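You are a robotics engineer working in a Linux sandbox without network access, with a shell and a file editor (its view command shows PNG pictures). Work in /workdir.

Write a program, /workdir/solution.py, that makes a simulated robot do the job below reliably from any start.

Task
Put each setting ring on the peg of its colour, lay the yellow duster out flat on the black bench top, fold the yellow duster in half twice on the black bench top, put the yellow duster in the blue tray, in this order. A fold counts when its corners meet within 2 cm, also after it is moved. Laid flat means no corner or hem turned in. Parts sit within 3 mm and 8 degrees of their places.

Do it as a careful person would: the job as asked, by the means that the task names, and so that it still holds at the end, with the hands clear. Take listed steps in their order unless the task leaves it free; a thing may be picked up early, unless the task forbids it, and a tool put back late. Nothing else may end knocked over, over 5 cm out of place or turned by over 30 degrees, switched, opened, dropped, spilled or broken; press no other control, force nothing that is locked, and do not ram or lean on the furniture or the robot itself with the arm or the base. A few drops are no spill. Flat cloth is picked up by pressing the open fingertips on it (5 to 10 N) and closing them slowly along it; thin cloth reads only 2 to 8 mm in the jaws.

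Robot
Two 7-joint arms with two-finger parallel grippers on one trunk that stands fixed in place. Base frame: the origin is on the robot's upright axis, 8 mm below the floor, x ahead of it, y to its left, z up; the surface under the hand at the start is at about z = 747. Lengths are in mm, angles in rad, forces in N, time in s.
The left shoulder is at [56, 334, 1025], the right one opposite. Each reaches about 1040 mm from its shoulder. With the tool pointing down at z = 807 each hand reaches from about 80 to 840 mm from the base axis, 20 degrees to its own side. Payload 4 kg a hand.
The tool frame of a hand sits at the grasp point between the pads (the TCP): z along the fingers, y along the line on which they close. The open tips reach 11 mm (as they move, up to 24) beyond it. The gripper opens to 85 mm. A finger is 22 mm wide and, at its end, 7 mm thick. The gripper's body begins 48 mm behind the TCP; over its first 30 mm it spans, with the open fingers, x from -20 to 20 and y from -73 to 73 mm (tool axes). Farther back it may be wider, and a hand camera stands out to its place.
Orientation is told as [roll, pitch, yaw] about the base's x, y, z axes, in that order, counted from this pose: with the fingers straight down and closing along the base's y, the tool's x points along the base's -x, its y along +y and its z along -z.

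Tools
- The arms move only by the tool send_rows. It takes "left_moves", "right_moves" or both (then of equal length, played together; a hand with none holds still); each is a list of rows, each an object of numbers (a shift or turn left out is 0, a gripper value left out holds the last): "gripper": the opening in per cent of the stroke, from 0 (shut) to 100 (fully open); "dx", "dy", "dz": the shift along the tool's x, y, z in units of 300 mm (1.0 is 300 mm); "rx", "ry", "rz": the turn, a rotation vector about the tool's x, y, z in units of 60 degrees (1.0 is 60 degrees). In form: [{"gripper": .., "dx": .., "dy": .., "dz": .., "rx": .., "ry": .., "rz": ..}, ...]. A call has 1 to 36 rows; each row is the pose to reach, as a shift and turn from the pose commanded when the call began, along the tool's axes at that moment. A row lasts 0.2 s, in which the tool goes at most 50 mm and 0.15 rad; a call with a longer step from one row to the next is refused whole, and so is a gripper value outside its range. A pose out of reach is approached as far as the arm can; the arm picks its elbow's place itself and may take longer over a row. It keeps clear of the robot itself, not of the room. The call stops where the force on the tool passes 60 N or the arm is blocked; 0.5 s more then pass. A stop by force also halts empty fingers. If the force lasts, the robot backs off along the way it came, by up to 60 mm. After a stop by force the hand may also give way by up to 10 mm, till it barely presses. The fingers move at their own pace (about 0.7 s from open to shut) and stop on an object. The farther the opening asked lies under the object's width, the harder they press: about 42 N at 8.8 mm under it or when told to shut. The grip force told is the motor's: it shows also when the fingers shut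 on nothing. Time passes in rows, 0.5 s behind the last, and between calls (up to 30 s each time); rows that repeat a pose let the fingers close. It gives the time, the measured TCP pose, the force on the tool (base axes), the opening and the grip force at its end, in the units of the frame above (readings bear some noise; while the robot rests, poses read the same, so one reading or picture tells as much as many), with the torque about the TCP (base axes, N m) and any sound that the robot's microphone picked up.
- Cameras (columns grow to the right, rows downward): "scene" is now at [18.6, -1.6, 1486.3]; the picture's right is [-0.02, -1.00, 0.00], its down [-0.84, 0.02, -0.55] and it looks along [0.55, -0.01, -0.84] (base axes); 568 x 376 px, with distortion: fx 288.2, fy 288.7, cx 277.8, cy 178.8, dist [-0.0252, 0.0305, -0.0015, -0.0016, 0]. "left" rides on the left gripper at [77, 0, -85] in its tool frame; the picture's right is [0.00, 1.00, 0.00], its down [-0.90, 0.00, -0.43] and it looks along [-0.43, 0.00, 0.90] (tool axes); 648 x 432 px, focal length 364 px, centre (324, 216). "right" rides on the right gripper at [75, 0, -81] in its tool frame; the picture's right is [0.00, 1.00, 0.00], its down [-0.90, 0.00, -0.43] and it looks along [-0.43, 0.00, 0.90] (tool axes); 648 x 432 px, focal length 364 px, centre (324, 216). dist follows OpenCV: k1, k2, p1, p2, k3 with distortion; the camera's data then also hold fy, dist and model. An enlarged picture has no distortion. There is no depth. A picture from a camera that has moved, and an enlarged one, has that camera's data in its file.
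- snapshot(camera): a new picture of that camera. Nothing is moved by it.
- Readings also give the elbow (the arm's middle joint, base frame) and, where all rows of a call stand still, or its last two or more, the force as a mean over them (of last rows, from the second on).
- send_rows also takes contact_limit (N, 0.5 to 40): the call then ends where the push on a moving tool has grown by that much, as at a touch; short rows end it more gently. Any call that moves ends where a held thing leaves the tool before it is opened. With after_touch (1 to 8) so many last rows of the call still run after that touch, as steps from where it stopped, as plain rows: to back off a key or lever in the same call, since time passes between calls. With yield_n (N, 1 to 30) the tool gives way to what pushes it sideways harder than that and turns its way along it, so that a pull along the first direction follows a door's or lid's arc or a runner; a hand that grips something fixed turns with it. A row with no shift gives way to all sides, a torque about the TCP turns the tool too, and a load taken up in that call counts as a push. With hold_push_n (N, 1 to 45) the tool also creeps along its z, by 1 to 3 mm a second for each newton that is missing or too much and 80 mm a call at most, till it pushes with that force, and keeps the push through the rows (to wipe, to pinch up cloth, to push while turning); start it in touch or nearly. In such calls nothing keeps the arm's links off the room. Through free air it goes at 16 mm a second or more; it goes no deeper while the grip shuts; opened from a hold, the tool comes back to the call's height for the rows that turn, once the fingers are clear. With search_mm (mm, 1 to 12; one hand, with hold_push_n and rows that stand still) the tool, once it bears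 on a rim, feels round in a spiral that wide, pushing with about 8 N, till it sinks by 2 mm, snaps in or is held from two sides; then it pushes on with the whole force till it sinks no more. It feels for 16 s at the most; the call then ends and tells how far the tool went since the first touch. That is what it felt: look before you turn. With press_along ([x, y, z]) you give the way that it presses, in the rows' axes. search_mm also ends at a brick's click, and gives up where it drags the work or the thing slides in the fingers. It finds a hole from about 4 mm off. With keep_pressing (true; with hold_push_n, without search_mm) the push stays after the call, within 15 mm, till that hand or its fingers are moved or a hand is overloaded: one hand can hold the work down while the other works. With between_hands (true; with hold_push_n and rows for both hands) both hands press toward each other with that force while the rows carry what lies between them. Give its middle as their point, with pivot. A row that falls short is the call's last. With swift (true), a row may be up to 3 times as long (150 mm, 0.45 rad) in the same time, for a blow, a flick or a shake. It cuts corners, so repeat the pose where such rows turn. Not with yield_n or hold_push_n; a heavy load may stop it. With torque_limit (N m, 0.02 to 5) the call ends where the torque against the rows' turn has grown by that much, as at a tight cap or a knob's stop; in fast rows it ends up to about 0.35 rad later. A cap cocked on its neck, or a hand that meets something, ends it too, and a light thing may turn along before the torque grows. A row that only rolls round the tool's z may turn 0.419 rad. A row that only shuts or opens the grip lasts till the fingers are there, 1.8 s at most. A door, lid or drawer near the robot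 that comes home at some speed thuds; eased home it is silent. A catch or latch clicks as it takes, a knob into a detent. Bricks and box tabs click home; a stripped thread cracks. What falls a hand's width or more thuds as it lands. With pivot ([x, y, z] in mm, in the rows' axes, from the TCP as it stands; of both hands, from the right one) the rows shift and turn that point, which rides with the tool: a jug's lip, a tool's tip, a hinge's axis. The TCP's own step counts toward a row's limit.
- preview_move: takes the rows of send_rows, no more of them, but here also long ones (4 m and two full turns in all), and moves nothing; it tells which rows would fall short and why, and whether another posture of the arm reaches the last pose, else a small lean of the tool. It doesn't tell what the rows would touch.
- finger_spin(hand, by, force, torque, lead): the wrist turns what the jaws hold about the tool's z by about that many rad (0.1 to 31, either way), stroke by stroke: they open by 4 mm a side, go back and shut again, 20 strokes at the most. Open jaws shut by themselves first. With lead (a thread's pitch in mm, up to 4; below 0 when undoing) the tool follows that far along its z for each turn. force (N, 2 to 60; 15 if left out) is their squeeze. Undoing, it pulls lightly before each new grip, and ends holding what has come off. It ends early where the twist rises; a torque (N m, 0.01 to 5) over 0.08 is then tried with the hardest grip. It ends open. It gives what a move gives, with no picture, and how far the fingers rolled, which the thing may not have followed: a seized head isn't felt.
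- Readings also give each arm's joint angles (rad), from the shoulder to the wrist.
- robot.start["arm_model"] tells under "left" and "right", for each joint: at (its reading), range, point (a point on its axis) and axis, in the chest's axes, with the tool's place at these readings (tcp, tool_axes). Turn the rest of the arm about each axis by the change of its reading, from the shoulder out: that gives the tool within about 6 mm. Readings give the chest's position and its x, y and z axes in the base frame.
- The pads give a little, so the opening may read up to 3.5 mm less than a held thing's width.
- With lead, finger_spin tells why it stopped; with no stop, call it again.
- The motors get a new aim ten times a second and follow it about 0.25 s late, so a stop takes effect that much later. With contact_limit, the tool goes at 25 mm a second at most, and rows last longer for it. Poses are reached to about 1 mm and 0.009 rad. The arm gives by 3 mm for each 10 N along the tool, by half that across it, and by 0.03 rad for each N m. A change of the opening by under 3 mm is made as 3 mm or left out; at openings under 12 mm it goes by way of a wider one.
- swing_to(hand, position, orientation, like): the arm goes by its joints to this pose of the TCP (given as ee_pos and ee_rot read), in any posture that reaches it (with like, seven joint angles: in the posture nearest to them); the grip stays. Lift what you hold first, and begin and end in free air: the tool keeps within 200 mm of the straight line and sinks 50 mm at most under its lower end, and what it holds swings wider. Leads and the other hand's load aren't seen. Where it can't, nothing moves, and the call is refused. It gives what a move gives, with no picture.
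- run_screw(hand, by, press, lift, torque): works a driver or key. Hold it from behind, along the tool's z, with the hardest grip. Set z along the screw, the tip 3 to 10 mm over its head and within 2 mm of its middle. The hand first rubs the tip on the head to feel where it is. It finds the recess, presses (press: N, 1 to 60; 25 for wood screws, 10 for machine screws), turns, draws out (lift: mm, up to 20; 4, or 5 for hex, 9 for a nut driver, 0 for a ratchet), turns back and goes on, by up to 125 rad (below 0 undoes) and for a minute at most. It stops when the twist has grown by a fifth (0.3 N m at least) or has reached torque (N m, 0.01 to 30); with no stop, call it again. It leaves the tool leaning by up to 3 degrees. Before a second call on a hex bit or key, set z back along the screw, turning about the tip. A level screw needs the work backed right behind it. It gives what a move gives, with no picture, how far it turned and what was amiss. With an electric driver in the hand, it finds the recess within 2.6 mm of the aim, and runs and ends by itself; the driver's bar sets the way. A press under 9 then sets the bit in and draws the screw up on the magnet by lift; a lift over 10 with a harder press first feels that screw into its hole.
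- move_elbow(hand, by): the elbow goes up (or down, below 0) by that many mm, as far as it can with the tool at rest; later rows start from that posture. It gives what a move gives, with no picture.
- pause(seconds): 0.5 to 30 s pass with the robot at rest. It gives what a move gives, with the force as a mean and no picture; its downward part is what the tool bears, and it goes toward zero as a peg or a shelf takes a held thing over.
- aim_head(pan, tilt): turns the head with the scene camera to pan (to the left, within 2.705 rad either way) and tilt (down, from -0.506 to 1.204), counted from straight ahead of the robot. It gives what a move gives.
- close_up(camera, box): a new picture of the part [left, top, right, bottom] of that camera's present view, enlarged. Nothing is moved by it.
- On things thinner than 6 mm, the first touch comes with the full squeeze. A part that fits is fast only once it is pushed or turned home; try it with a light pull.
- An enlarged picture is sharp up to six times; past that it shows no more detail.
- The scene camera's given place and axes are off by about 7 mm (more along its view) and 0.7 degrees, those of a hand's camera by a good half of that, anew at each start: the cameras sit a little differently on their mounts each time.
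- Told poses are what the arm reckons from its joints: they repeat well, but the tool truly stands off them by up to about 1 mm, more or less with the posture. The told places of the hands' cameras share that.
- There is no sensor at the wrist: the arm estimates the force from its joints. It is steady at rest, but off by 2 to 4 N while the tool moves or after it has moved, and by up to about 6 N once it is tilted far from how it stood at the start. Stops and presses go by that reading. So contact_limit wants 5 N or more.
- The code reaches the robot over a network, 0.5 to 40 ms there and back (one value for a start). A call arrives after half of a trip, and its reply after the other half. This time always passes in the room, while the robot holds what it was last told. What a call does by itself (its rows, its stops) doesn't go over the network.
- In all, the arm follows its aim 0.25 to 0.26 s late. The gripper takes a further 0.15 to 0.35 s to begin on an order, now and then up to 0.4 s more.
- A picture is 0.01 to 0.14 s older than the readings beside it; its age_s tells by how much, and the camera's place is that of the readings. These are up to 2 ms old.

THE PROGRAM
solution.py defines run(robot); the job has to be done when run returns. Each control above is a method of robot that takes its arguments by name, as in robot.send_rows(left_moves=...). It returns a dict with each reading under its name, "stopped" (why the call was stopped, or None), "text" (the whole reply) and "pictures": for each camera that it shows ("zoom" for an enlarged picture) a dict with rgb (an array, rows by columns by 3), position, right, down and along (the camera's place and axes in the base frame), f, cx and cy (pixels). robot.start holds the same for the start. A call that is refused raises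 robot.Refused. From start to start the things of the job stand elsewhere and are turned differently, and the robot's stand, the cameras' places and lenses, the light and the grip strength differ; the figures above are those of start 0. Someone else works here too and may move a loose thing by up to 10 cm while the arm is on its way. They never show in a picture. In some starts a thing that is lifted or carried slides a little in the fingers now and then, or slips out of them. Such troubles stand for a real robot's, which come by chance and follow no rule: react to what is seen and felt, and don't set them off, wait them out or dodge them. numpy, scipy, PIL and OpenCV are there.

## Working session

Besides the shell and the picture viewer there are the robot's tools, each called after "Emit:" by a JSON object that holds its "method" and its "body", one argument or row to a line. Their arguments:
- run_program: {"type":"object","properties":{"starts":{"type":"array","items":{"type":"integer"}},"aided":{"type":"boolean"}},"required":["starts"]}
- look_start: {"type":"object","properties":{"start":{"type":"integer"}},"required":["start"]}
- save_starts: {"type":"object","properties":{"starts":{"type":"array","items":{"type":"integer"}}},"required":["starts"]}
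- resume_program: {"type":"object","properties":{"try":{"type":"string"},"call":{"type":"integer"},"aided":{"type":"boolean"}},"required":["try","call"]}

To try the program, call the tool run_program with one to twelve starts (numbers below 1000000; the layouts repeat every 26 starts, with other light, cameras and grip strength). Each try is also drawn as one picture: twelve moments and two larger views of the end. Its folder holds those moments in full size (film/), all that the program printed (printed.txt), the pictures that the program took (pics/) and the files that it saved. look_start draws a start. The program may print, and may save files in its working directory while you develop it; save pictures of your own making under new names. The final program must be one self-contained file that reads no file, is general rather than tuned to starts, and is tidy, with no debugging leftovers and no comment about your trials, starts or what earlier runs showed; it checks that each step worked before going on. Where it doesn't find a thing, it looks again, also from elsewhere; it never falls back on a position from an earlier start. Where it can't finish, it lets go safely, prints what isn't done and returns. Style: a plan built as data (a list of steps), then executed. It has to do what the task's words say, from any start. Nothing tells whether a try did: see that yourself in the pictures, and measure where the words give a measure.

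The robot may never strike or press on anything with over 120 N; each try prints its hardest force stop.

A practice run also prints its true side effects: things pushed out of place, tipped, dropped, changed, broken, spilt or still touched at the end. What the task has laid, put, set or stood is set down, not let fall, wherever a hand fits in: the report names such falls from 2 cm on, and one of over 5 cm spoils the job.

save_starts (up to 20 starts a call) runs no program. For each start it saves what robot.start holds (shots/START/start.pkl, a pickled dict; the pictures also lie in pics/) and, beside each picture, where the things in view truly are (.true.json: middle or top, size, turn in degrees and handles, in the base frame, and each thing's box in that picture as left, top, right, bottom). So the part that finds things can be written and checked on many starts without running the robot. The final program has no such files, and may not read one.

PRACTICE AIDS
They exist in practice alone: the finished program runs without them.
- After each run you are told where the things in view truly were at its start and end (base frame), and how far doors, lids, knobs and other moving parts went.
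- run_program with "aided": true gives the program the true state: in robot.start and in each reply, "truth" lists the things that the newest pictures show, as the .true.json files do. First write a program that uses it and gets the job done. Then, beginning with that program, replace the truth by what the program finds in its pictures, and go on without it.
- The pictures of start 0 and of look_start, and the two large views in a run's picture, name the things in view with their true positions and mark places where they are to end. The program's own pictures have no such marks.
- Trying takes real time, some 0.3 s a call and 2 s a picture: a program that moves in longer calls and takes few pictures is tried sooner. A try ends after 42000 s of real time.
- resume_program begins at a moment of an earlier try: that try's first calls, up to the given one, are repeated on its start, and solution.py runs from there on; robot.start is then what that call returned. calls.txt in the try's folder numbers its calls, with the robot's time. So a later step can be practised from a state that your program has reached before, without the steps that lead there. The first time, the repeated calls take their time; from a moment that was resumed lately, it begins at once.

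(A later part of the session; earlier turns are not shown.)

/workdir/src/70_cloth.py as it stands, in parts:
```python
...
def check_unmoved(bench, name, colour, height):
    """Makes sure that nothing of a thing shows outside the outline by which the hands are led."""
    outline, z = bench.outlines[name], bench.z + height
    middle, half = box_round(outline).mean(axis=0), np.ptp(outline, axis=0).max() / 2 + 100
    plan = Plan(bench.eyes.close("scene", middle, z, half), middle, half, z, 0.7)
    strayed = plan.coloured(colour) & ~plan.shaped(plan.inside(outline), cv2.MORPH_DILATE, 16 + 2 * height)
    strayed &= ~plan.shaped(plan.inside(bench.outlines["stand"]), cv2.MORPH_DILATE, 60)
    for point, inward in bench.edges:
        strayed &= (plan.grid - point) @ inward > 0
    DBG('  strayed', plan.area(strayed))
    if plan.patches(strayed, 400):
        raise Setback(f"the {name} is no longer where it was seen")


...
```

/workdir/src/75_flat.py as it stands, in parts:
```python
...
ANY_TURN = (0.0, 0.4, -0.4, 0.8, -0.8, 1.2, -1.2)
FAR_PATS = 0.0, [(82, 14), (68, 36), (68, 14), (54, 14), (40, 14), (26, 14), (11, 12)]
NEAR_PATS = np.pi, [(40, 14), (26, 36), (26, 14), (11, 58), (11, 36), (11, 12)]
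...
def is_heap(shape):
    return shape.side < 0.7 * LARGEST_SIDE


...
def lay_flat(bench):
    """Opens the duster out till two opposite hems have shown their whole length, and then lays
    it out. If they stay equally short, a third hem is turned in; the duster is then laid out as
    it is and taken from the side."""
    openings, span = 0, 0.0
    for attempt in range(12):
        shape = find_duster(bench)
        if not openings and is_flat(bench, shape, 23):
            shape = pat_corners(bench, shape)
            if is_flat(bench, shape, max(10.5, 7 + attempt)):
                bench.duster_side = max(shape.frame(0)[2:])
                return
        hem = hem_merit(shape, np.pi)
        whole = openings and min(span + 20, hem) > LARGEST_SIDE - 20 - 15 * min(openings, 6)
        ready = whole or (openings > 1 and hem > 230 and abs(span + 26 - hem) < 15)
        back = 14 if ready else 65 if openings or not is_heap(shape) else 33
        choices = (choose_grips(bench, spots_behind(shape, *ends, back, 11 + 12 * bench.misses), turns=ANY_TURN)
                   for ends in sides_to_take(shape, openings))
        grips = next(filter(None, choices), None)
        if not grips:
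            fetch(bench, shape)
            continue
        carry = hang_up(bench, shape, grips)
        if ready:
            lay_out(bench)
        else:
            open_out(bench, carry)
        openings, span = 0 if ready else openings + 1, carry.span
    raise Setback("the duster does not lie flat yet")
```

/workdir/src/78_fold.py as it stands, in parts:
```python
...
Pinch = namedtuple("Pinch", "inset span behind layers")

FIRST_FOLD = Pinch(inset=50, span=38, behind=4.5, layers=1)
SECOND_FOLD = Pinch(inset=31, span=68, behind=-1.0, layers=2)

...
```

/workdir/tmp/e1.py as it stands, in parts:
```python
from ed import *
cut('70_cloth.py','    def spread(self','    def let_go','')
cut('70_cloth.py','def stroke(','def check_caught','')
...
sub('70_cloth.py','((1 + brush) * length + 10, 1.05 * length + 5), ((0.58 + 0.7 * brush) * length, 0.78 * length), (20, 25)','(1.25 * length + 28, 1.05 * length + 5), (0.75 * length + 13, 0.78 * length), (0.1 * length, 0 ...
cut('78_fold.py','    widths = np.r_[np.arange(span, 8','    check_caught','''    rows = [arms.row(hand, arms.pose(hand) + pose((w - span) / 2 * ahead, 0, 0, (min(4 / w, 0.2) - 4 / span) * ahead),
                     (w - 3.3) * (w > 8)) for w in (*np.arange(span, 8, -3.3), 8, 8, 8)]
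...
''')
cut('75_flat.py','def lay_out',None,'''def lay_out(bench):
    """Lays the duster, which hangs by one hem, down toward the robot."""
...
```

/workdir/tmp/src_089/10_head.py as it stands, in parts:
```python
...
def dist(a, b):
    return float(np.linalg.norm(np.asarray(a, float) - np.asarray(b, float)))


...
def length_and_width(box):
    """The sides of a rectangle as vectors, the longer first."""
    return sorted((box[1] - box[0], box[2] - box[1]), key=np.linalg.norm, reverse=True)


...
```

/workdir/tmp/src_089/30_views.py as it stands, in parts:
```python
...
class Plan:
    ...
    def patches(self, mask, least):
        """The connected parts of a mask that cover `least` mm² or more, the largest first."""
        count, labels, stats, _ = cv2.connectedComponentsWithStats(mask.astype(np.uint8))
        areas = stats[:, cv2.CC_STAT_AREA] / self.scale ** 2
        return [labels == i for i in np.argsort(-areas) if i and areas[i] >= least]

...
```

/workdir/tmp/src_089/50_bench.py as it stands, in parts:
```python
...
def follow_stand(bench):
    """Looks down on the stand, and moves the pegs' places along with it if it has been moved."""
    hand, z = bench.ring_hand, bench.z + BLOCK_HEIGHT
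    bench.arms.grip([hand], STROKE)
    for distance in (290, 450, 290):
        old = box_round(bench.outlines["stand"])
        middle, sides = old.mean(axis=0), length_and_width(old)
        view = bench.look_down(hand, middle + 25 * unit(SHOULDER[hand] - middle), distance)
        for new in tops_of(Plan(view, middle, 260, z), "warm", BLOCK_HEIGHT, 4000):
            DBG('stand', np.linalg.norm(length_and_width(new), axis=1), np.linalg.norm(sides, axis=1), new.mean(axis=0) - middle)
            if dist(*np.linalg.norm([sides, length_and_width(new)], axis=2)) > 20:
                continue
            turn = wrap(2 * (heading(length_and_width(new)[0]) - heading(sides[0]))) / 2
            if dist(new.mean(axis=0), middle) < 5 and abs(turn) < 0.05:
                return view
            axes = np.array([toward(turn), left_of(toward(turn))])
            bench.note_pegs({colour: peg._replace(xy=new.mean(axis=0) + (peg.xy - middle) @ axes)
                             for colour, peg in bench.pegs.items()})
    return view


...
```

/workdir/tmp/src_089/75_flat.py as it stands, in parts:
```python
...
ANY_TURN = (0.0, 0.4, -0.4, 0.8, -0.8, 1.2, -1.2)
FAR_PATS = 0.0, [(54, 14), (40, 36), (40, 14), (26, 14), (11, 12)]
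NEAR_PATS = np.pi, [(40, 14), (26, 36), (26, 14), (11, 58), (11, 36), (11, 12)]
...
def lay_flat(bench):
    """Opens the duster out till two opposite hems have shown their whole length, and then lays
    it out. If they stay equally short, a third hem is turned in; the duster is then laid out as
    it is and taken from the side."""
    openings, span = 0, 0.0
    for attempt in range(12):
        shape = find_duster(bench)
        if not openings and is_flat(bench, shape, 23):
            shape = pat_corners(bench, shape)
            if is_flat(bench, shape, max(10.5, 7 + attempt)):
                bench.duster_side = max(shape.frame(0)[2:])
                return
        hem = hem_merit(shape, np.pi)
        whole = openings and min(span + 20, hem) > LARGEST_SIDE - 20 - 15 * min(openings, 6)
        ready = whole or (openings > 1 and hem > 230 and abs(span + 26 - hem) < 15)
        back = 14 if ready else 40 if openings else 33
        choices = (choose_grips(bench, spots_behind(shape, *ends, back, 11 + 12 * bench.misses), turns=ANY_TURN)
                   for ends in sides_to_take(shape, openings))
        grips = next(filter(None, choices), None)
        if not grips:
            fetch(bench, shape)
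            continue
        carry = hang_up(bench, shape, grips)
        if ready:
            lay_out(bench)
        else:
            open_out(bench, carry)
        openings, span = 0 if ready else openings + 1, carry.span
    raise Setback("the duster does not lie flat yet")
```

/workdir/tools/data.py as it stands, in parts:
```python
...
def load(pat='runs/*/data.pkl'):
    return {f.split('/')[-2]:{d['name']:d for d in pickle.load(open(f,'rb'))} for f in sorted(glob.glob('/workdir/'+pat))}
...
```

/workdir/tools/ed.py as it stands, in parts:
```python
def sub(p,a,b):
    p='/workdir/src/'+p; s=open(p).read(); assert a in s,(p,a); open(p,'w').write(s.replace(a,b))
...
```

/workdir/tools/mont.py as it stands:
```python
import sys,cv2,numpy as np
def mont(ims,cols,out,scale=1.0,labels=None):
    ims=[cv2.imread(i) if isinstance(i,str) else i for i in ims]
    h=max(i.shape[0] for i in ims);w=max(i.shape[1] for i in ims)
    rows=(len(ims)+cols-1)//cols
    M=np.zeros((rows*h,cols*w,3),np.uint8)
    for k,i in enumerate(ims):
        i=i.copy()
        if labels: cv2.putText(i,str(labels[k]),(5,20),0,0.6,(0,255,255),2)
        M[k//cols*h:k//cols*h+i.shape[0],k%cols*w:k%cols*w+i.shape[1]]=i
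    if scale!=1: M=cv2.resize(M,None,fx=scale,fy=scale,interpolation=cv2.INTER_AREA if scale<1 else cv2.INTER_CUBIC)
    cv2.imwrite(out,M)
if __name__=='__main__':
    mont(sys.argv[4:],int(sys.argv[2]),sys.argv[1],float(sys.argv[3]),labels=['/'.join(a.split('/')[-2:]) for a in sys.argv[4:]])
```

```bash
cd /workdir && export PYTHONPATH=$PYTHONPATH:tools && cp -r src tmp/src_123 && python3 - <<'E'
from ed import *
sub('50_bench.py','''            if dist(*np.linalg.norm([sides, length_and_width(new)], axis=2)) > 20:
                continue''','''            misfit = dist(np.linalg.norm(sides, axis=1) + 5, np.linalg.norm(length_and_width(new), axis=1))
            if misfit > 22:
                continue''')
sub('50_bench.py','if dist(new.mean(axis=0), middle) < 5 and abs(turn) < 0.05:','if dist(new.mean(axis=0), middle) < 4 + misfit / 2 and abs(turn) < 0.05:')
sub('70_cloth.py','if plan.patches(strayed, 400):','if plan.patches(strayed, 400 + 50 * height):')
sub('75_flat.py','back = 14 if ready else 65 if openings or not is_heap(shape) else 33','back = 14 if ready else 40 if openings else 33')
sub('75_flat.py','FAR_PATS = 0.0, [(82, 14), (68, 36), (68, 14), (54, 14), (40, 14), (26, 14), (11, 12)]','FAR_PATS = 0.0, [(54, 14), (40, 36), (40, 14), (26, 14), (11, 12)]')
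sub('78_fold.py','Pinch(inset=50, span=38, behind=4.5, layers=1)','Pinch(inset=10, span=38, behind=3.0, layers=1)')
sub('78_fold.py','Pinch(inset=31, span=68, behind=-1.0, layers=2)','Pinch(inset=22, span=65, behind=-1.0, layers=2)')
E
diff src/75_flat.py tmp/src_089/75_flat.py; cat tools/lay.py; cat tools/fe.sh; cat tools/pe.sh; tools/full.sh
```

```text
18,21d17
< def is_heap(shape):
<     return shape.side < 0.7 * LARGEST_SIDE
< 
< 
137c133
<     if is_heap(shape):
---
>     if shape.side < 0.7 * LARGEST_SIDE:
# offsets of layers 1..3 from the bottom layer: (toward spine, toward first crease), before F2 (mirrored), after F2, in the tray
import re,glob,sys,numpy as np
unit=lambda v:v/np.linalg.norm(v); left=lambda v:np.array([-v[1],v[0]]); tw=lambda a:np.array([np.cos(a),np.sin(a)])
fmt=lambda D:' '.join('%3d,%3d'%tuple(np.round(d)) for d in D)
R=[];RT=[]
for run in sorted(sum([glob.glob(f'/workdir/runs/{p}_*') for p in sys.argv[1:]],[])):
    import pickle; S={s['n']:s for s in pickle.load(open(run+'/shapes.pkl','rb'))}; order=None
    for part in open(run+'/log.txt').read().split(' STEP '):
        T=re.findall(r'#(\d+) TRUE \S+ \[.*?\] (.*)',part); w=re.findall(r'pinch (.*)',part); rw=re.findall(r'runway \[.*?\] (\S+)',part)
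        CC=[np.array(S[int(t[0])]['truth']['own_corners'],float) for t in T]
        if part.startswith('fold the duster in half\n') and rw and len(CC)>1:
            f=re.findall(r'frame \[.*?\] \[(.*?)\]',part)[-1]; a=unit(np.array(f.split(),float)); C=CC[-2][:,:2]; bottom=(C-C.mean(0))@a>0
        if part.startswith('fold the duster in half again') and rw and len(CC)>1:
            f=re.findall(r'frame \[.*?\] \[(.*?)\]',part)[-1]; a=unit(np.array(f.split(),float)); C=CC[-2][:,:2]; far=(C-C.mean(0))@a>0
            order=[np.flatnonzero((far==x)&(bottom==y))[0] for x,y in((0,0),(0,1),(1,1),(1,0))]
            P=C[order]@np.array([a,-left(a)]).T; pre=[(P[1]-P[0]),(P[2]-P[3])*[-1,1]]
            a=tw(np.radians(float(rw[0]))); D=CC[-1][order,:2]@np.array([a,-left(a)]).T; D=D[:3]-D[3]; sp=np.linalg.norm(CC[-1][:,None]-CC[-1],axis=2).max()
            print(f"\n{run[15:17]}/{run.split('start')[1]:>3} n{len(w)} {w[-1]:11} pre {fmt(pre)} | F2 {fmt(D)} ={sp:3.0f}",end='')
            if sp<24: R.append(D)
        if part.startswith('put the duster') and w and len(CC)>1 and order:
            o=S[int(T[-1][0])]['outline']; import cv2; bx=cv2.boxPoints(cv2.minAreaRect(np.float32(o))); d=bx.mean(0)-CC[-1][:,:2].mean(0); a=unit(d+left(d))
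            E=CC[-1][order,:2]@np.array([a,-left(a)]).T; E=E[:3]-E[3]; s2=np.linalg.norm(CC[-1][:,None]-CC[-1],axis=2).max()
            print(f" | {w[-1]:6} T {fmt(E)} ={s2:3.0f}",end='')
            if sp<24 and run[14:17]>'066': RT.append(E-D)
print('\nmean',fmt(np.mean(R,0)),'sd',fmt(np.std(R,0)),'| transfer adds',fmt(np.mean(RT,0)),'sd',fmt(np.std(RT,0)))
#!/bin/bash
{ echo "V=$3"; cat /workdir/tmp/f1_exp.py; } | /workdir/tools/res.sh $1 $2
#!/bin/bash
# pe.sh RUN STATE INNER V
{ echo "INNER=$3; V=$4"; cat /workdir/tmp/pinch_exp.py; } | /workdir/tools/res.sh $1 $2
```

Emit:
{"method": "run_program", "body": {
  "starts": [130,131,132,133,134,135,136,137,138,139],
  "aided": true
}}

```text
start 130: the program ran to its end; ended at 403 s after 227 calls; force stops 0; side effects: none; picture: runs/143_start130/film.png
truly, at the start (base frame, mm): wooden peg stand middle [696.0, 267.0, 753.0], turned 75.0 degrees; white-banded setting ring middle [662.0, 455.0, 741.0], turned 118.0 degrees; blue-banded setting ring middle [471.0, 411.0, 741.0], turned -167.0 degrees; green-banded setting ring middle [348.0, 120.0, 741.0], turned -132.0 degrees; red-banded setting ring middle [406.0, 462.0, 741.0], turned -8.0 degrees; yellow duster middle [745.0, -38.0, 756.0], its own corners [[665.0, 9.0, 735.0], [665.0, -128.0, 735.0], [812.0, -10.0, 760.0], [707.0, 97.0, 735.0]], 23% lying open; black bench top top [636.0, -14.0, 734.0], turned -86.0 degrees; tray top [559.0, -272.0, 738.0], turned -99.0 degrees; blue tray middle [559.0, -272.0, 746.0], turned -99.0 degrees; orange rubber stop middle [480.0, 702.0, 742.0], turned -86.0 degrees; brass thumb nut middle [545.0, 706.0, 742.0], turned -86.0 degrees
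truly, at the end (base frame, mm): wooden peg stand middle [692.0, 265.0, 753.0], turned 75.0 degrees; white-banded setting ring middle [671.0, 183.0, 759.0], turned 146.0 degrees; blue-banded setting ring middle [683.0, 231.0, 759.0], turned -140.0 degrees; green-banded setting ring middle [697.0, 284.0, 759.0], turned -66.0 degrees; red-banded setting ring middle [713.0, 343.0, 759.0], turned 1.0 degrees; yellow duster middle [560.0, -269.0, 742.0], its own corners [[494.0, -169.0, 739.0], [491.0, -174.0, 740.0], [484.0, -176.0, 745.0], [489.0, -176.0, 747.0]], 25% lying open; black bench top top [636.0, -14.0, 734.0], turned -86.0 degrees; tray top [559.0, -272.0, 738.0], turned -99.0 degrees; blue tray middle [559.0, -272.0, 746.0], turned -99.0 degrees; orange rubber stop middle [480.0, 702.0, 742.0], turned -86.0 degrees; brass thumb nut middle [347.0, 744.0, 742.0], turned -86.0 degrees
All steps are done.
[5, 8, 5, 11, 13, 7]

start 131: the program ran to its end; ended at 848 s after 524 calls; force stops 0; side effects: none; picture: runs/143_start131/film.png
truly, at the start (base frame, mm): wooden peg stand middle [647.0, 88.0, 763.0], turned -159.0 degrees; white-banded setting ring middle [449.0, 249.0, 751.0], turned -54.0 degrees; blue-banded setting ring middle [354.0, 320.0, 751.0], turned 133.0 degrees; green-banded setting ring middle [613.0, 334.0, 751.0], turned -107.0 degrees; red-banded setting ring middle [864.0, 133.0, 751.0], turned 12.0 degrees; yellow duster middle [693.0, -189.0, 766.0], its own corners [[619.0, -131.0, 745.0], [582.0, -246.0, 745.0], [770.0, -194.0, 746.0], [721.0, -86.0, 745.0]], 23% lying open; black bench top top [629.0, -133.0, 744.0], turned -92.0 degrees; tray top [598.0, -478.0, 748.0], turned -122.0 degrees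; orange rubber stop middle [548.0, 596.0, 752.0], turned -92.0 degrees; brass thumb nut middle [613.0, 593.0, 752.0], turned -92.0 degrees; brass thumb nut middle [678.0, 591.0, 752.0], turned -92.0 degrees; blue tray middle [598.0, -478.0, 756.0], turned -122.0 degrees; brass thumb nut middle [420.0, 651.0, 752.0], turned -92.0 degrees; black clamp bar middle [646.0, 657.0, 749.0], turned -93.0 degrees
truly, at the end (base frame, mm): wooden peg stand middle [647.0, 88.0, 763.0], turned -159.0 degrees; white-banded setting ring middle [726.0, 118.0, 769.0], turned -55.0 degrees; blue-banded setting ring middle [279.0, 424.0, 759.0], turned 46.0 degrees; green-banded setting ring middle [613.0, 334.0, 751.0], turned -107.0 degrees; red-banded setting ring middle [864.0, 133.0, 751.0], turned 12.0 degrees; yellow duster middle [693.0, -189.0, 766.0], its own corners [[619.0, -131.0, 745.0], [582.0, -246.0, 745.0], [770.0, -194.0, 746.0], [721.0, -86.0, 745.0]], 23% lying open; black bench top top [629.0, -133.0, 744.0], turned -92.0 degrees; tray top [598.0, -478.0, 748.0], turned -122.0 degrees; brass thumb nut middle [420.0, 651.0, 752.0], turned -92.0 degrees; blue tray middle [598.0, -478.0, 756.0], turned -122.0 degrees; orange rubber stop middle [548.0, 596.0, 752.0], turned -92.0 degrees; blue push knob middle [418.0, 721.0, 757.0], turned -92.0 degrees; brass thumb nut middle [613.0, 593.0, 752.0], turned -92.0 degrees
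# 63 Could not put the blue ring on its peg this time: stopped in row 5 (left hand): the held thing left the tool; the commanded pose is now the measured one
# 139 Could not put the blue ring on its peg this time: no loose blue ring was found
# 215 Could not put the blue ring on its peg this time: no loose blue ring was found
# 292 Could not put the blue ring on its peg this time: no loose blue ring was found
# 369 Could not put the blue ring on its peg this time: no loose blue ring was found
# 444 Could not put the blue ring on its peg this time: no loose blue ring was found
# 524 Could not put the blue ring on its peg this time: no loose blue ring was found
Not done: put the blue ring on its peg; put the green ring on its peg; put the red ring on its peg; fit the head's camera to the hand's; lay the duster out flat; fold the duster in half; fold the duster in half again; put the duster in the tray; see that the rings are still on their pegs
[120, 195, 118, 111, 163, 211]

start 132: the program crashed; ended at 1645 s after 801 calls; force stops 0; side effects: gc cloth is still touched; picture: runs/143_start132/film.png
truly, at the start (base frame, mm): wooden peg stand middle [708.0, 314.0, 764.0], turned 77.0 degrees; white-banded setting ring middle [381.0, 311.0, 752.0], turned 66.0 degrees; blue-banded setting ring middle [580.0, 163.0, 752.0], turned 99.0 degrees; green-banded setting ring middle [480.0, 262.0, 752.0], turned 164.0 degrees; red-banded setting ring middle [471.0, 157.0, 752.0], turned 156.0 degrees; yellow duster middle [744.0, 46.0, 769.0], its own corners [[683.0, 96.0, 749.0], [650.0, -27.0, 746.0], [785.0, 75.0, 818.0], [795.0, 161.0, 746.0]], 22% lying open; black bench top top [672.0, -27.0, 745.0], turned -86.0 degrees; tray top [607.0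, -284.0, 749.0], turned -85.0 degrees; blue tray middle [607.0, -284.0, 758.0], turned -85.0 degrees; orange rubber stop middle [507.0, 687.0, 754.0], turned -86.0 degrees; brass thumb nut middle [572.0, 692.0, 753.0], turned -86.0 degrees; brass thumb nut middle [637.0, 697.0, 753.0], turned -86.0 degrees
truly, at the end (base frame, mm): wooden peg stand middle [708.0, 314.0, 764.0], turned 77.0 degrees; green-banded setting ring middle [712.0, 333.0, 770.0], turned -153.0 degrees; red-banded setting ring middle [726.0, 392.0, 770.0], turned -148.0 degrees; yellow duster middle [452.0, 59.0, 747.0], its own corners [[299.0, -139.0, 752.0], [645.0, -90.0, 754.0], [602.0, 228.0, 746.0], [257.0, 213.0, 746.0]], 98% lying open; black bench top top [672.0, -27.0, 745.0], turned -86.0 degrees; tray top [607.0, -284.0, 749.0], turned -85.0 degrees; blue tray middle [607.0, -284.0, 758.0], turned -85.0 degrees
# 45 Could not put the white ring on its peg this time: the white ring has shifted in the fingers
# 95 Could not put the green ring on its peg this time: stopped in row 4 (left hand): the held thing left the tool; the commanded pose is now the measured one
# 203 Could not fold the duster in half this time: stopped in row 3 (right hand): the held thing left the tool; the commanded pose is now the measured one
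# 209 Could not fold the duster in half this time: the duster no longer lies flat
# 295 Could not fold the duster in half again this time: the corners of the second fold do not meet
# 307 Could not lay the duster out flat this time: the duster slipped out of the fingers
# 475 Could not fold the duster in half again this time: the corners of the second fold do not meet
# 736 Could not fold the duster in half this time: the corners of the first fold do not meet
dev guard

start 133: the program crashed; ended at 1832 s after 801 calls; force stops 0; side effects: gc cloth is still touched; picture: runs/143_start133/film.png
truly, at the start (base frame, mm): wooden peg stand middle [649.0, 282.0, 763.0], turned 119.0 degrees; white-banded setting ring middle [493.0, 508.0, 751.0], turned 89.0 degrees; blue-banded setting ring middle [476.0, 345.0, 751.0], turned 65.0 degrees; green-banded setting ring middle [618.0, 474.0, 751.0], turned 40.0 degrees; red-banded setting ring middle [414.0, 344.0, 751.0], turned 134.0 degrees; yellow duster middle [741.0, -23.0, 766.0], its own corners [[682.0, 19.0, 745.0], [662.0, -119.0, 745.0], [776.0, 4.0, 805.0], [758.0, 110.0, 745.0]], 20% lying open; black bench top top [639.0, 21.0, 744.0], turned -92.0 degrees; tray top [576.0, -284.0, 748.0], turned -91.0 degrees; orange rubber stop middle [553.0, 749.0, 753.0], turned -92.0 degrees; brass thumb nut middle [618.0, 747.0, 752.0], turned -92.0 degrees; blue tray middle [576.0, -284.0, 757.0], turned -91.0 degrees; brass thumb nut middle [683.0, 745.0, 752.0], turned -92.0 degrees
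truly, at the end (base frame, mm): wooden peg stand middle [647.0, 283.0, 763.0], turned 119.0 degrees; white-banded setting ring middle [689.0, 210.0, 769.0], turned 41.0 degrees; blue-banded setting ring middle [664.0, 253.0, 769.0], turned -98.0 degrees; green-banded setting ring middle [637.0, 301.0, 769.0], turned 5.0 degrees; red-banded setting ring middle [608.0, 354.0, 769.0], turned 116.0 degrees; yellow duster middle [416.0, 44.0, 756.0], its own corners [[427.0, -36.0, 745.0], [316.0, 111.0, 745.0], [421.0, 101.0, 745.0], [562.0, 72.0, 766.0]], 34% lying open; blue tray middle [576.0, -284.0, 757.0], turned -91.0 degrees
# 45 Could not put the white ring on its peg this time: the white ring has shifted in the fingers
# 78 Could not put the blue ring on its peg this time: stopped in row 7 (left hand): the held thing left the tool; the commanded pose is now the measured one
# 141 Could not lay the duster out flat this time: stopped in row 4 (right hand): the held thing left the tool; the commanded pose is now the measured one
# 154 Could not lay the duster out flat this time: the fingers did not catch the cloth
# 270 Could not fold the duster in half again this time: the corners of the second fold do not meet
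# 281 Could not lay the duster out flat this time: the duster slipped out of the fingers
# 294 Could not lay the duster out flat this time: the fingers did not catch the cloth
# 326 Could not lay the duster out flat this time: the fingers did not catch the cloth
# 410 Could not lay the duster out flat this time: the fingers did not catch the cloth
# 709 Could not lay the duster out flat this time: the duster does not lie flat yet
# 793 Could not lay the duster out flat this time: the duster slipped out of the fingers
dev guard

start 134: the program crashed; ended at 1808 s after 801 calls; force stops 0; side effects: none; picture: runs/143_start134/film.png
truly, at the start (base frame, mm): wooden peg stand middle [756.0, 307.0, 756.0], turned -103.0 degrees; white-banded setting ring middle [636.0, 167.0, 744.0], turned 34.0 degrees; blue-banded setting ring middle [582.0, 121.0, 744.0], turned -87.0 degrees; green-banded setting ring middle [509.0, 41.0, 744.0], turned 97.0 degrees; red-banded setting ring middle [538.0, 317.0, 744.0], turned -87.0 degrees; yellow duster middle [734.0, -12.0, 759.0], its own corners [[618.0, 13.0, 738.0], [682.0, -128.0, 738.0], [766.0, 18.0, 794.0], [691.0, 137.0, 759.0]], 22% lying open; black bench top top [691.0, -23.0, 737.0], turned -84.0 degrees; tray top [611.0, -299.0, 741.0], turned -86.0 degrees; blue tray middle [611.0, -299.0, 750.0], turned -86.0 degrees
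truly, at the end (base frame, mm): wooden peg stand middle [756.0, 307.0, 756.0], turned -103.0 degrees; white-banded setting ring middle [776.0, 390.0, 762.0], turned 96.0 degrees; blue-banded setting ring middle [764.0, 342.0, 762.0], turned -25.0 degrees; green-banded setting ring middle [752.0, 288.0, 762.0], turned 167.0 degrees; red-banded setting ring middle [738.0, 229.0, 762.0], turned -53.0 degrees; yellow duster middle [489.0, 53.0, 740.0], its own corners [[655.0, 153.0, 738.0], [325.0, 142.0, 738.0], [327.0, -129.0, 739.0], [658.0, -92.0, 738.0]], 87% lying open; black bench top top [691.0, -23.0, 737.0], turned -84.0 degrees; tray top [611.0, -299.0, 741.0], turned -86.0 degrees; blue tray middle [611.0, -299.0, 750.0], turned -86.0 degrees; brass thumb nut middle [376.0, 724.0, 745.0], turned -84.0 degrees
# 138 Could not lay the duster out flat this time: the duster slipped out of the fingers
# 439 Could not lay the duster out flat this time: the fingers did not catch the cloth
# 740 Could not lay the duster out flat this time: the duster does not lie flat yet
# 798 Could not lay the duster out flat this time: stopped in row 29 (left hand): the held thing left the tool; the commanded pose is now the measured one
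dev guard

start 135: the program crashed; ended at 1758 s after 801 calls; force stops 0; side effects: gc cloth is still touched; picture: runs/143_start135/film.png
truly, at the start (base frame, mm): wooden peg stand middle [687.0, 196.0, 763.0], turned 122.0 degrees; white-banded setting ring middle [386.0, 174.0, 751.0], turned -158.0 degrees; blue-banded setting ring middle [613.0, -3.0, 751.0], turned -176.0 degrees; green-banded setting ring middle [560.0, 192.0, 751.0], turned -94.0 degrees; red-banded setting ring middle [574.0, 353.0, 751.0], turned 134.0 degrees; yellow duster middle [712.0, -58.0, 762.0], its own corners [[628.0, -46.0, 745.0], [660.0, -179.0, 744.0], [759.0, -29.0, 744.0], [649.0, 37.0, 744.0]], 25% lying open; black bench top top [658.0, -97.0, 744.0], turned -88.0 degrees; tray top [694.0, -447.0, 748.0], turned -123.0 degrees; blue tray middle [694.0, -447.0, 756.0], turned -123.0 degrees
truly, at the end (base frame, mm): wooden peg stand middle [686.0, 197.0, 763.0], turned 122.0 degrees; white-banded setting ring middle [732.0, 125.0, 769.0], turned -155.0 degrees; blue-banded setting ring middle [705.0, 167.0, 769.0], turned -171.0 degrees; green-banded setting ring middle [675.0, 213.0, 769.0], turned -95.0 degrees; red-banded setting ring middle [644.0, 264.0, 769.0], turned 119.0 degrees; yellow duster middle [445.0, -67.0, 747.0], its own corners [[617.0, 105.0, 744.0], [293.0, 103.0, 746.0], [284.0, -154.0, 744.0], [617.0, -190.0, 744.0]], 81% lying open; black bench top top [658.0, -97.0, 744.0], turned -88.0 degrees
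# 208 Could not fold the duster in half again this time: the corners of the second fold do not meet
# 335 Could not fold the duster in half again this time: the corners of the second fold do not meet
# 656 Could not fold the duster in half again this time: the corners of the second fold do not meet
dev guard

start 136: the program ran to its end; ended at 1014 s after 503 calls; force stops 0; side effects: none; picture: runs/143_start136/film.png
truly, at the start (base frame, mm): wooden peg stand middle [615.0, 225.0, 751.0], turned -57.0 degrees; white-banded setting ring middle [784.0, 464.0, 739.0], turned 170.0 degrees; blue-banded setting ring middle [593.0, 458.0, 739.0], turned 163.0 degrees; green-banded setting ring middle [483.0, 218.0, 739.0], turned -155.0 degrees; red-banded setting ring middle [539.0, 424.0, 739.0], turned 0.0 degrees; yellow duster middle [652.0, -13.0, 756.0], its own corners [[585.0, 2.0, 733.0], [597.0, -118.0, 733.0], [722.0, -19.0, 733.0], [618.0, 112.0, 735.0]], 19% lying open; black bench top top [641.0, 14.0, 732.0], turned -92.0 degrees; tray top [628.0, -373.0, 736.0], turned -94.0 degrees
truly, at the end (base frame, mm): wooden peg stand middle [615.0, 225.0, 751.0], turned -57.0 degrees; white-banded setting ring middle [568.0, 296.0, 757.0], turned 138.0 degrees; blue-banded setting ring middle [595.0, 254.0, 757.0], turned 130.0 degrees; green-banded setting ring middle [626.0, 208.0, 757.0], turned -158.0 degrees; red-banded setting ring middle [658.0, 157.0, 757.0], turned -26.0 degrees; yellow duster middle [637.0, -373.0, 741.0], its own corners [[558.0, -285.0, 747.0], [563.0, -279.0, 737.0], [560.0, -280.0, 738.0], [558.0, -285.0, 746.0]], 26% lying open; black bench top top [641.0, 14.0, 732.0], turned -92.0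 degrees; tray top [628.0, -373.0, 736.0], turned -94.0 degrees; blue tray middle [628.0, -373.0, 744.0], turned -94.0 degrees
# 303 Could not fold the duster in half again this time: the corners of the second fold do not meet
# 336 Could not lay the duster out flat this time: the duster slipped out of the fingers
All steps are done.
[12, 3, 9, 1, 10, 11]

start 137: the program ran to its end; ended at 585 s after 298 calls; force stops 0; side effects: none; picture: runs/143_start137/film.png
truly, at the start (base frame, mm): wooden peg stand middle [637.0, 271.0, 749.0], turned 76.0 degrees; white-banded setting ring middle [523.0, -99.0, 737.0], turned 31.0 degrees; blue-banded setting ring middle [463.0, 214.0, 737.0], turned 151.0 degrees; green-banded setting ring middle [651.0, 96.0, 737.0], turned 114.0 degrees; red-banded setting ring middle [400.0, 47.0, 737.0], turned 10.0 degrees; yellow duster middle [773.0, -85.0, 749.0], its own corners [[706.0, -46.0, 731.0], [678.0, -180.0, 731.0], [849.0, -76.0, 731.0], [750.0, 38.0, 731.0]], 26% lying open; black bench top top [650.0, -135.0, 730.0], turned -92.0 degrees; tray top [686.0, -510.0, 734.0], turned -107.0 degrees
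truly, at the end (base frame, mm): wooden peg stand middle [635.0, 270.0, 749.0], turned 77.0 degrees; white-banded setting ring middle [616.0, 187.0, 755.0], turned 117.0 degrees; blue-banded setting ring middle [627.0, 236.0, 755.0], turned -157.0 degrees; green-banded setting ring middle [640.0, 289.0, 755.0], turned 173.0 degrees; red-banded setting ring middle [654.0, 348.0, 755.0], turned 81.0 degrees; yellow duster middle [698.0, -513.0, 738.0], its own corners [[643.0, -404.0, 737.0], [643.0, -407.0, 744.0], [647.0, -407.0, 743.0], [649.0, -403.0, 736.0]], 26% lying open; black bench top top [650.0, -135.0, 730.0], turned -92.0 degrees; tray top [686.0, -510.0, 734.0], turned -107.0 degrees; brass thumb nut middle [431.0, 646.0, 738.0], turned -92.0 degrees; blue push knob middle [428.0, 716.0, 743.0], turned -92.0 degrees
# 147 Could not lay the duster out flat this time: the duster slipped out of the fingers
# 178 Could not lay the duster out flat this time: the fingers did not catch the cloth
All steps are done.
[7, 4, 8, 6, 7, 10]

start 138: the program ran to its end; ended at 384 s after 232 calls; force stops 0; side effects: none; picture: runs/143_start138/film.png
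truly, at the start (base frame, mm): wooden peg stand middle [624.0, 130.0, 756.0], turned -124.0 degrees; white-banded setting ring middle [511.0, 290.0, 744.0], turned -84.0 degrees; blue-banded setting ring middle [461.0, 189.0, 744.0], turned 108.0 degrees; green-banded setting ring middle [716.0, 340.0, 744.0], turned -166.0 degrees; red-banded setting ring middle [413.0, 70.0, 744.0], turned -103.0 degrees; yellow duster middle [774.0, -171.0, 755.0], its own corners [[715.0, -105.0, 739.0], [644.0, -203.0, 738.0], [850.0, -207.0, 738.0], [871.0, -85.0, 738.0]], 28% lying open; black bench top top [651.0, -173.0, 737.0], turned -96.0 degrees; tray top [638.0, -469.0, 741.0], turned -127.0 degrees; blue tray middle [638.0, -469.0, 749.0], turned -127.0 degrees
truly, at the end (base frame, mm): wooden peg stand middle [624.0, 130.0, 756.0], turned -124.0 degrees; white-banded setting ring middle [672.0, 200.0, 762.0], turned -57.0 degrees; blue-banded setting ring middle [643.0, 159.0, 762.0], turned 145.0 degrees; green-banded setting ring middle [612.0, 113.0, 762.0], turned -154.0 degrees; red-banded setting ring middle [579.0, 64.0, 762.0], turned -54.0 degrees; yellow duster middle [633.0, -471.0, 745.0], its own corners [[616.0, -352.0, 742.0], [613.0, -355.0, 744.0], [605.0, -353.0, 748.0], [609.0, -357.0, 749.0]], 26% lying open; black bench top top [651.0, -173.0, 737.0], turned -96.0 degrees; tray top [638.0, -469.0, 741.0], turned -127.0 degrees; brass thumb nut middle [486.0, 622.0, 745.0], turned -96.0 degrees; blue tray middle [638.0, -469.0, 749.0], turned -127.0 degrees; orange rubber stop middle [611.0, 559.0, 745.0], turned -96.0 degrees; blue push knob middle [488.0, 692.0, 750.0], turned -96.0 degrees
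All steps are done.
[4, 9, 5, 11, 12, 6]

start 139: the program ran to its end; ended at 440 s after 250 calls; force stops 0; side effects: none; picture: runs/143_start139/film.png
truly, at the start (base frame, mm): wooden peg stand middle [789.0, 281.0, 769.0], turned 131.0 degrees; white-banded setting ring middle [579.0, 310.0, 757.0], turned -133.0 degrees; blue-banded setting ring middle [624.0, 371.0, 757.0], turned 71.0 degrees; green-banded setting ring middle [484.0, 404.0, 757.0], turned -122.0 degrees; red-banded setting ring middle [524.0, -19.0, 757.0], turned 67.0 degrees; yellow duster middle [706.0, -18.0, 770.0], its own corners [[628.0, 49.0, 751.0], [592.0, -69.0, 751.0], [768.0, -21.0, 751.0], [783.0, 56.0, 755.0]], 25% lying open; black bench top top [627.0, -67.0, 750.0], turned -88.0 degrees; tray top [509.0, -389.0, 754.0], turned -57.0 degrees; blue tray middle [509.0, -389.0, 762.0], turned -57.0 degrees
truly, at the end (base frame, mm): wooden peg stand middle [789.0, 281.0, 769.0], turned 131.0 degrees; white-banded setting ring middle [845.0, 216.0, 775.0], turned -144.0 degrees; blue-banded setting ring middle [812.0, 255.0, 775.0], turned 55.0 degrees; green-banded setting ring middle [776.0, 296.0, 775.0], turned -139.0 degrees; red-banded setting ring middle [737.0, 342.0, 775.0], turned 99.0 degrees; yellow duster middle [512.0, -391.0, 759.0], its own corners [[525.0, -275.0, 759.0], [523.0, -274.0, 758.0], [530.0, -270.0, 757.0], [535.0, -274.0, 755.0]], 26% lying open; black bench top top [627.0, -67.0, 750.0], turned -88.0 degrees; tray top [509.0, -389.0, 754.0], turned -57.0 degrees; blue tray middle [509.0, -389.0, 762.0], turned -57.0 degrees; brass thumb nut middle [360.0, 699.0, 758.0], turned -88.0 degrees; orange rubber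 stop middle [492.0, 653.0, 758.0], turned -88.0 degrees
All steps are done.
[2, 8, 6, 10, 7, 12]
```

```bash
cd /workdir && export PYTHONPATH=$PYTHONPATH:tools && python3 tools/lay.py 143; python3 tools/aim2.py 143; python3 tools/f1.py 143; python3 tools/folds.py runs/143_start13{2,3,5,6}; cat tools/aim2.py
```

```text
43/130 n1 [4.3, 4.3]  pre  -6,  4   1,  4 | F2  -5,  5  -9,  5  -2,  6 = 12 | [3.7]  T  -4,  8  -9,  8  -2,  5 = 14
43/132 n1 [4.4, 12.0] pre   0,  1  -2,  3 | F2  -1,  2   1,  2 -16,  8 = 21
43/132 n1 [4.4, 6.8]  pre   2,  2  -3,  1 | F2  -4, -2 -16, 13 -17, 14 = 24
43/133 n1 [3.9, 3.7]  pre  -2,  4   0,  1 | F2  -6,  1 -25, 24  -3,  0 = 35
43/135 n1 [3.6, 3.9]  pre   1,  7   0,  5 | F2  -3,  2 -15, 17 -16, 14 = 25
43/135 n1 [3.9, 3.6]  pre  -4,  4   3, 10 | F2   6,-11  -1, -8   0, 18 = 29
43/135 n1 [4.4, 11.7] pre  -4,  2   3,  5 | F2   0, -7 -20,  3  -1,  6 = 23
43/136 n1 [3.9, 4.3]  pre   3,  6  -1,  2 | F2  -5, -2   0,  0 -16, 15 = 23
43/136 n1 [4.3, 3.9]  pre   2,  5  -2,  2 | F2 -10,  2  -8,  4  -3, -1 = 14 | [3.9]  T  -5,  6  -5,  6  -3,  1 = 13
43/137 n1 [4.5, 4.5]  pre   1,  5  -2,  4 | F2  -2,  2  -3,  5  -5,  3 = 10 | [3.1]  T  -1,  4  -5,  6  -5,  3 = 11
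43/138 n1 [4.0, 3.6]  pre  -6,  2  46, 45 | F2  -7,  4 -10,  2  -2,  4 = 11 | [4.0]  T  -3,  8  -9,  7  -1,  4 = 13
43/139 n1 [4.0, 4.0]  pre   1,  6  -3,  0 | F2  -7,  3  -7,  6  -5,  0 =  9 | [3.3]  T  -6,  8  -8,  9  -6,  1 = 12
mean  -5,  1  -8,  5  -7,  6 sd   3,  3   7,  3   6,  5 | transfer adds   3,  4   0,  3   0,  0 sd   2,  1   2,  1   1,  1
43/136 bites 0 [3.9, 4.3]  P [-179. -176.  179.  178.] aim in  -1.7 out   0.3 frame-true -0.1 len 360.0 drift  0.6 | F2  -5, -2   0,  0 -16, 15 = 23
43/139 bites 0 [4.0, 4.0]  P [-177. -176.  180.  177.] aim in  -1.6 out   0.4 frame-true -0.0 len 360.08 drift  1.0 | F2  -7,  3  -7,  6  -5,  0 =  9
43/137 bites 0 [4.5, 4.5]  P [-178. -177.  179.  177.] aim in  -1.3 out   0.1 frame-true -0.3 len 360.13 drift  0.5 | F2  -2,  2  -3,  5  -5,  3 = 10
43/136 bites 0 [4.3, 3.9]  P [-179. -177.  178.  176.] aim in  -0.9 out   1.1 frame-true -0.2 len 359.02 drift -0.3 | F2 -10,  2  -8,  4  -3, -1 = 14
43/132 bites 0 [4.4, 12.0] P [-177. -177.  178.  177.] aim in  -0.7 out   0.1 frame-true  1.1 len 361.03 drift  0.5 | F2  -1,  2   1,  2 -16,  8 = 21
43/133 bites 0 [3.9, 3.7]  P [-175. -177.  178.  178.] aim in  -0.5 out  -1.5 frame-true  1.2 len 358.82 drift  1.8 | F2  -6,  1 -25, 24  -3,  0 = 35
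43/135 bites 0 [3.6, 3.9]  P [-179. -178.  177.  177.] aim in   0.3 out   1.1 frame-true  1.6 len 360.21 drift  0.7 | F2  -3,  2 -15, 17 -16, 14 = 25
43/132 bites 0 [4.4, 6.8]  P [-180. -178.  178.  175.] aim in   0.5 out   2.8 frame-true  1.3 len 359.52 drift  0.2 | F2  -4, -2 -16, 13 -17, 14 = 24
43/135 bites 0 [4.4, 11.7] P [-176. -180.  177.  180.] aim in   1.4 out  -2.0 frame-true  3.3 len 362.66 drift  2.0 | F2   0, -7 -20,  3  -1,  6 = 23
43/135 bites 0 [3.9, 3.6]  P [-176. -180.  175.  178.] aim in   2.9 out  -0.9 frame-true  4.0 len 361.94 drift  0.4 | F2   6,-11  -1, -8   0, 18 = 29
43/130 bites 0 [4.3, 4.3]  P [-176. -182.  172.  173.] aim in   4.9 out   1.4 frame-true  5.7 len 362.42 drift  1.1 | F2  -5,  5  -9,  5  -2,  6 = 12
43/138 bites 0 [4.0, 3.6]  P [-172. -178.  133.  178.] aim in  22.7 out  -3.0 frame-true 23.4 len 359.21 drift  0.8 | F2  -7,  4 -10,  2  -2,  4 = 11
143/130 #180 take  -86 at [412.  91.] laid  -90 at [424.  -8.] aims [-3.8 -2.9] w[2.8, 2.5]  off  -4,  6  -4,  1
143/132 #282 take  -87 at [452.  42.] laid  -84 at [479. -48.] aims [-2.8 -3.9] w[2.9, 2.9]  off  -1,  0  -3, -2
143/132 #462 take  -85 at [446.  46.] laid  -84 at [479. -48.] aims [-4.3 -5.8] w[2.9, 2.9]  off  -2, -2  -1, -3
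143/132 #736 take  -86 at [441.  49.] laid  -84 at [463. -57.] aims [-7.3 -2.7] w[2.9, 2.9]  off  31, -3  -6,-10
143/133 #257 take  -91 at [413.  49.] laid  -90 at [440.  -8.] aims [-3.3 -5.9] w[2.8, 2.8]  off  -4,  2  -1,  0
143/135 #195 take  -87 at [442. -38.] laid  -84 at [463. -58.] aims [-0.6 -3.5] w[2.3, 2.9]  off  -7, -1  -5,  0
143/135 #322 take  -88 at [444. -36.] laid  -84 at [463. -58.] aims [-2.6 -1.3] w[2.3, 2.3]  off  -4,  4 -10,  3
143/135 #642 take  -88 at [444. -39.] laid  -84 at [463. -68.] aims [-5.4 -3. ] w[2.3, 2.3]  off  -2,  4  -5,  2
143/136 #290 take  -92 at [414. -30.] laid  -90 at [432. -68.] aims [-0.  -5.9] w[2.3, 2.7]  off  -6, -3  -2, -1
143/136 #456 take  -92 at [414. -33.] laid  -90 at [432. -68.] aims [-2.9 -5.7] w[2.3, 2.7]  off  -5, -2  -2, -2
143/137 #251 take  -91 at [445. -50.] laid  -90 at [440. -88.] aims [-0.8 -2.1] w[2.8, 2.5]  off  -5, -1  -4, -2
143/138 #184 take  -95 at [ 396. -153.] laid -107 at [ 436. -174.] aims [-7.1 -5.6] w[2.4, 2.4]  off  -2,  6 -46, 46
143/139 #203 take  -89 at [422.  65.] laid  -90 at [432.   2.] aims [-2.7 -4.5] w[2.6, 2.6]  off  -6, -1   0, -3
import re,glob,sys,numpy as np,pickle
unit=lambda v:v/np.linalg.norm(v); left=lambda v:np.array([-v[1],v[0]]); tw=lambda a:np.array([np.cos(a),np.sin(a)])
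fmt=lambda D:' '.join('%3d,%3d'%tuple(np.round(d)) for d in D)
rows=[]
for run in sorted(sum([glob.glob(f'/workdir/runs/{p}_*') for p in sys.argv[1:]],[])):
    S={s['n']:s for s in pickle.load(open(run+'/shapes.pkl','rb'))}
    for part in open(run+'/log.txt').read().split(' STEP '):
        T=re.findall(r'#(\d+) TRUE \S+ \[.*?\] (.*)',part); w=re.findall(r'pinch (.*)',part); rw=re.findall(r'runway \[.*?\] (\S+)',part)
        CC=[np.array(S[int(t[0])]['truth']['own_corners'],float) for t in T]
        if part.startswith('fold the duster in half\n') and rw and len(CC)>1:
            f=re.findall(r'frame \[.*?\] \[(.*?)\]',part)[-1]; a=unit(np.array(f.split(),float)); C=CC[-2][:,:2]; bottom=(C-C.mean(0))@a>0
        if part.startswith('fold the duster in half again') and rw and len(CC)>1 and len(w)==1:
            f=re.findall(r'frame \[(.*?)\] \[(.*?)\] (\S+)',part)[-1]; a=unit(np.array(f[1].split(),float)); m=np.array(f[0].split(),float); C=CC[-2][:,:2]; far=(C-C.mean(0))@a>0
            order=[np.flatnonzero((far==x)&(bottom==y))[0] for x,y in((0,0),(0,1),(1,1),(1,0))]
            L=[np.array(eval(x))[:2] for x in re.findall(r'\| l (\[.*?\])',part[part.index('strayed'):])]
            P=(C[order]-L[0])@a; drift=(L[1]-L[0])@a; fm=(m-L[0])@a
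            a=tw(np.radians(float(rw[0]))); D=CC[-1][order,:2]@np.array([a,-left(a)]).T; D=D[:3]-D[3]; sp=np.linalg.norm(CC[-1][:,None]-CC[-1],axis=2).max()
            aim=-(P[1]+P[2])/2
            rows.append((aim,f"{run[15:17]}/{run.split('start')[1]:>3} bites {part.count('bite')} {w[-1]:11} P {P.round()} aim in {aim:5.1f} out {-(P[0]+P[3])/2:5.1f} frame-true {fm+aim:4.1f} len {f[2]} drift {drift:4.1f} | F2 {fmt(D)} ={sp:3.0f}"))
for _,t in sorted(rows): print(t)Traceback (most recent call last):
  File "/workdir/tools/folds.py", line 7, in <module>
    for l in open(f'/workdir/runs/{run}/log.txt'):
             ~~~~^^^^^^^^^^^^^^^^^^^^^^^^^^^^^^^^
FileNotFoundError: [Errno 2] No such file or directory: '/workdir/runs/runs/143_start132/log.txt'
```

View /workdir/tmp/a.png

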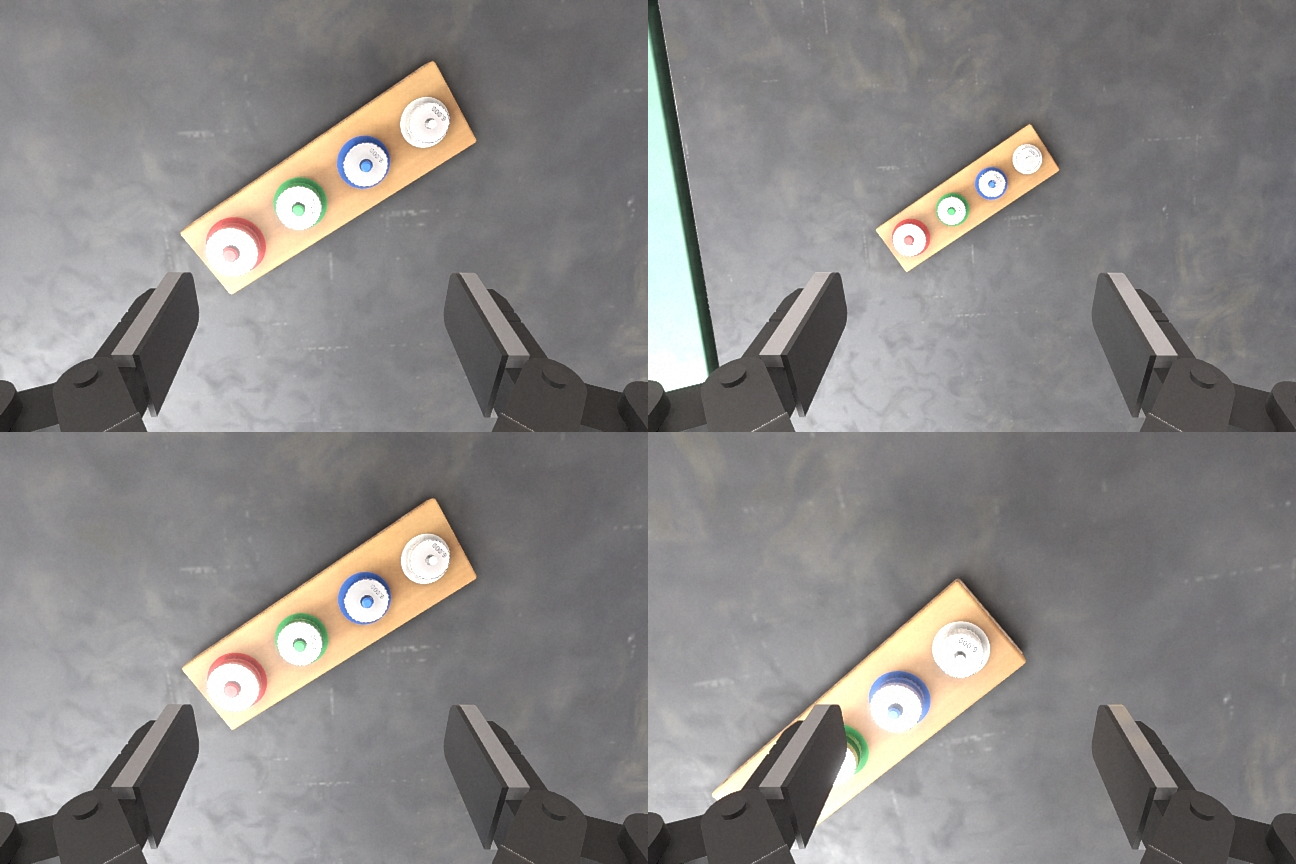

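```bash
cd /workdir && export PYTHONPATH=$PYTHONPATH:tools && cat > tools/f2c.py <<'E'
# close views of the open corner after F2
import re,glob,sys,numpy as np,pickle,cv2
ims=[]
for run in sorted(sum([glob.glob(f'/workdir/runs/{p}*') for p in sys.argv[1:]],[])):
    S={s['n']:s for s in pickle.load(open(run+'/shapes.pkl','rb'))}
    for part in open(run+'/log.txt').read().split(' STEP '):
        T=re.findall(r'#(\d+) TRUE \S+ (\[.*?\])',part)
        if part.startswith('fold the duster in half again') and 'runway' in part and len(T)>1:
            im=cv2.imread(f'{run}/v{int(T[-1][0]):03d}.png')[20:-10,90:-90].copy()
            cv2.putText(im,f"{run.split('/')[-1]} {T[-1][0]} ={max(eval(T[-1][1]))}",(5,18),0,0.6,(255,255,255),2); ims.append(im)
while len(ims)%4: ims.append(ims[0]*0)
cv2.imwrite('/workdir/tmp/a.png',np.vstack([np.hstack(ims[i:i+4]) for i in range(0,len(ims),4)]))
E
python3 tools/f2c.py 143
```

```text
(no output)
```

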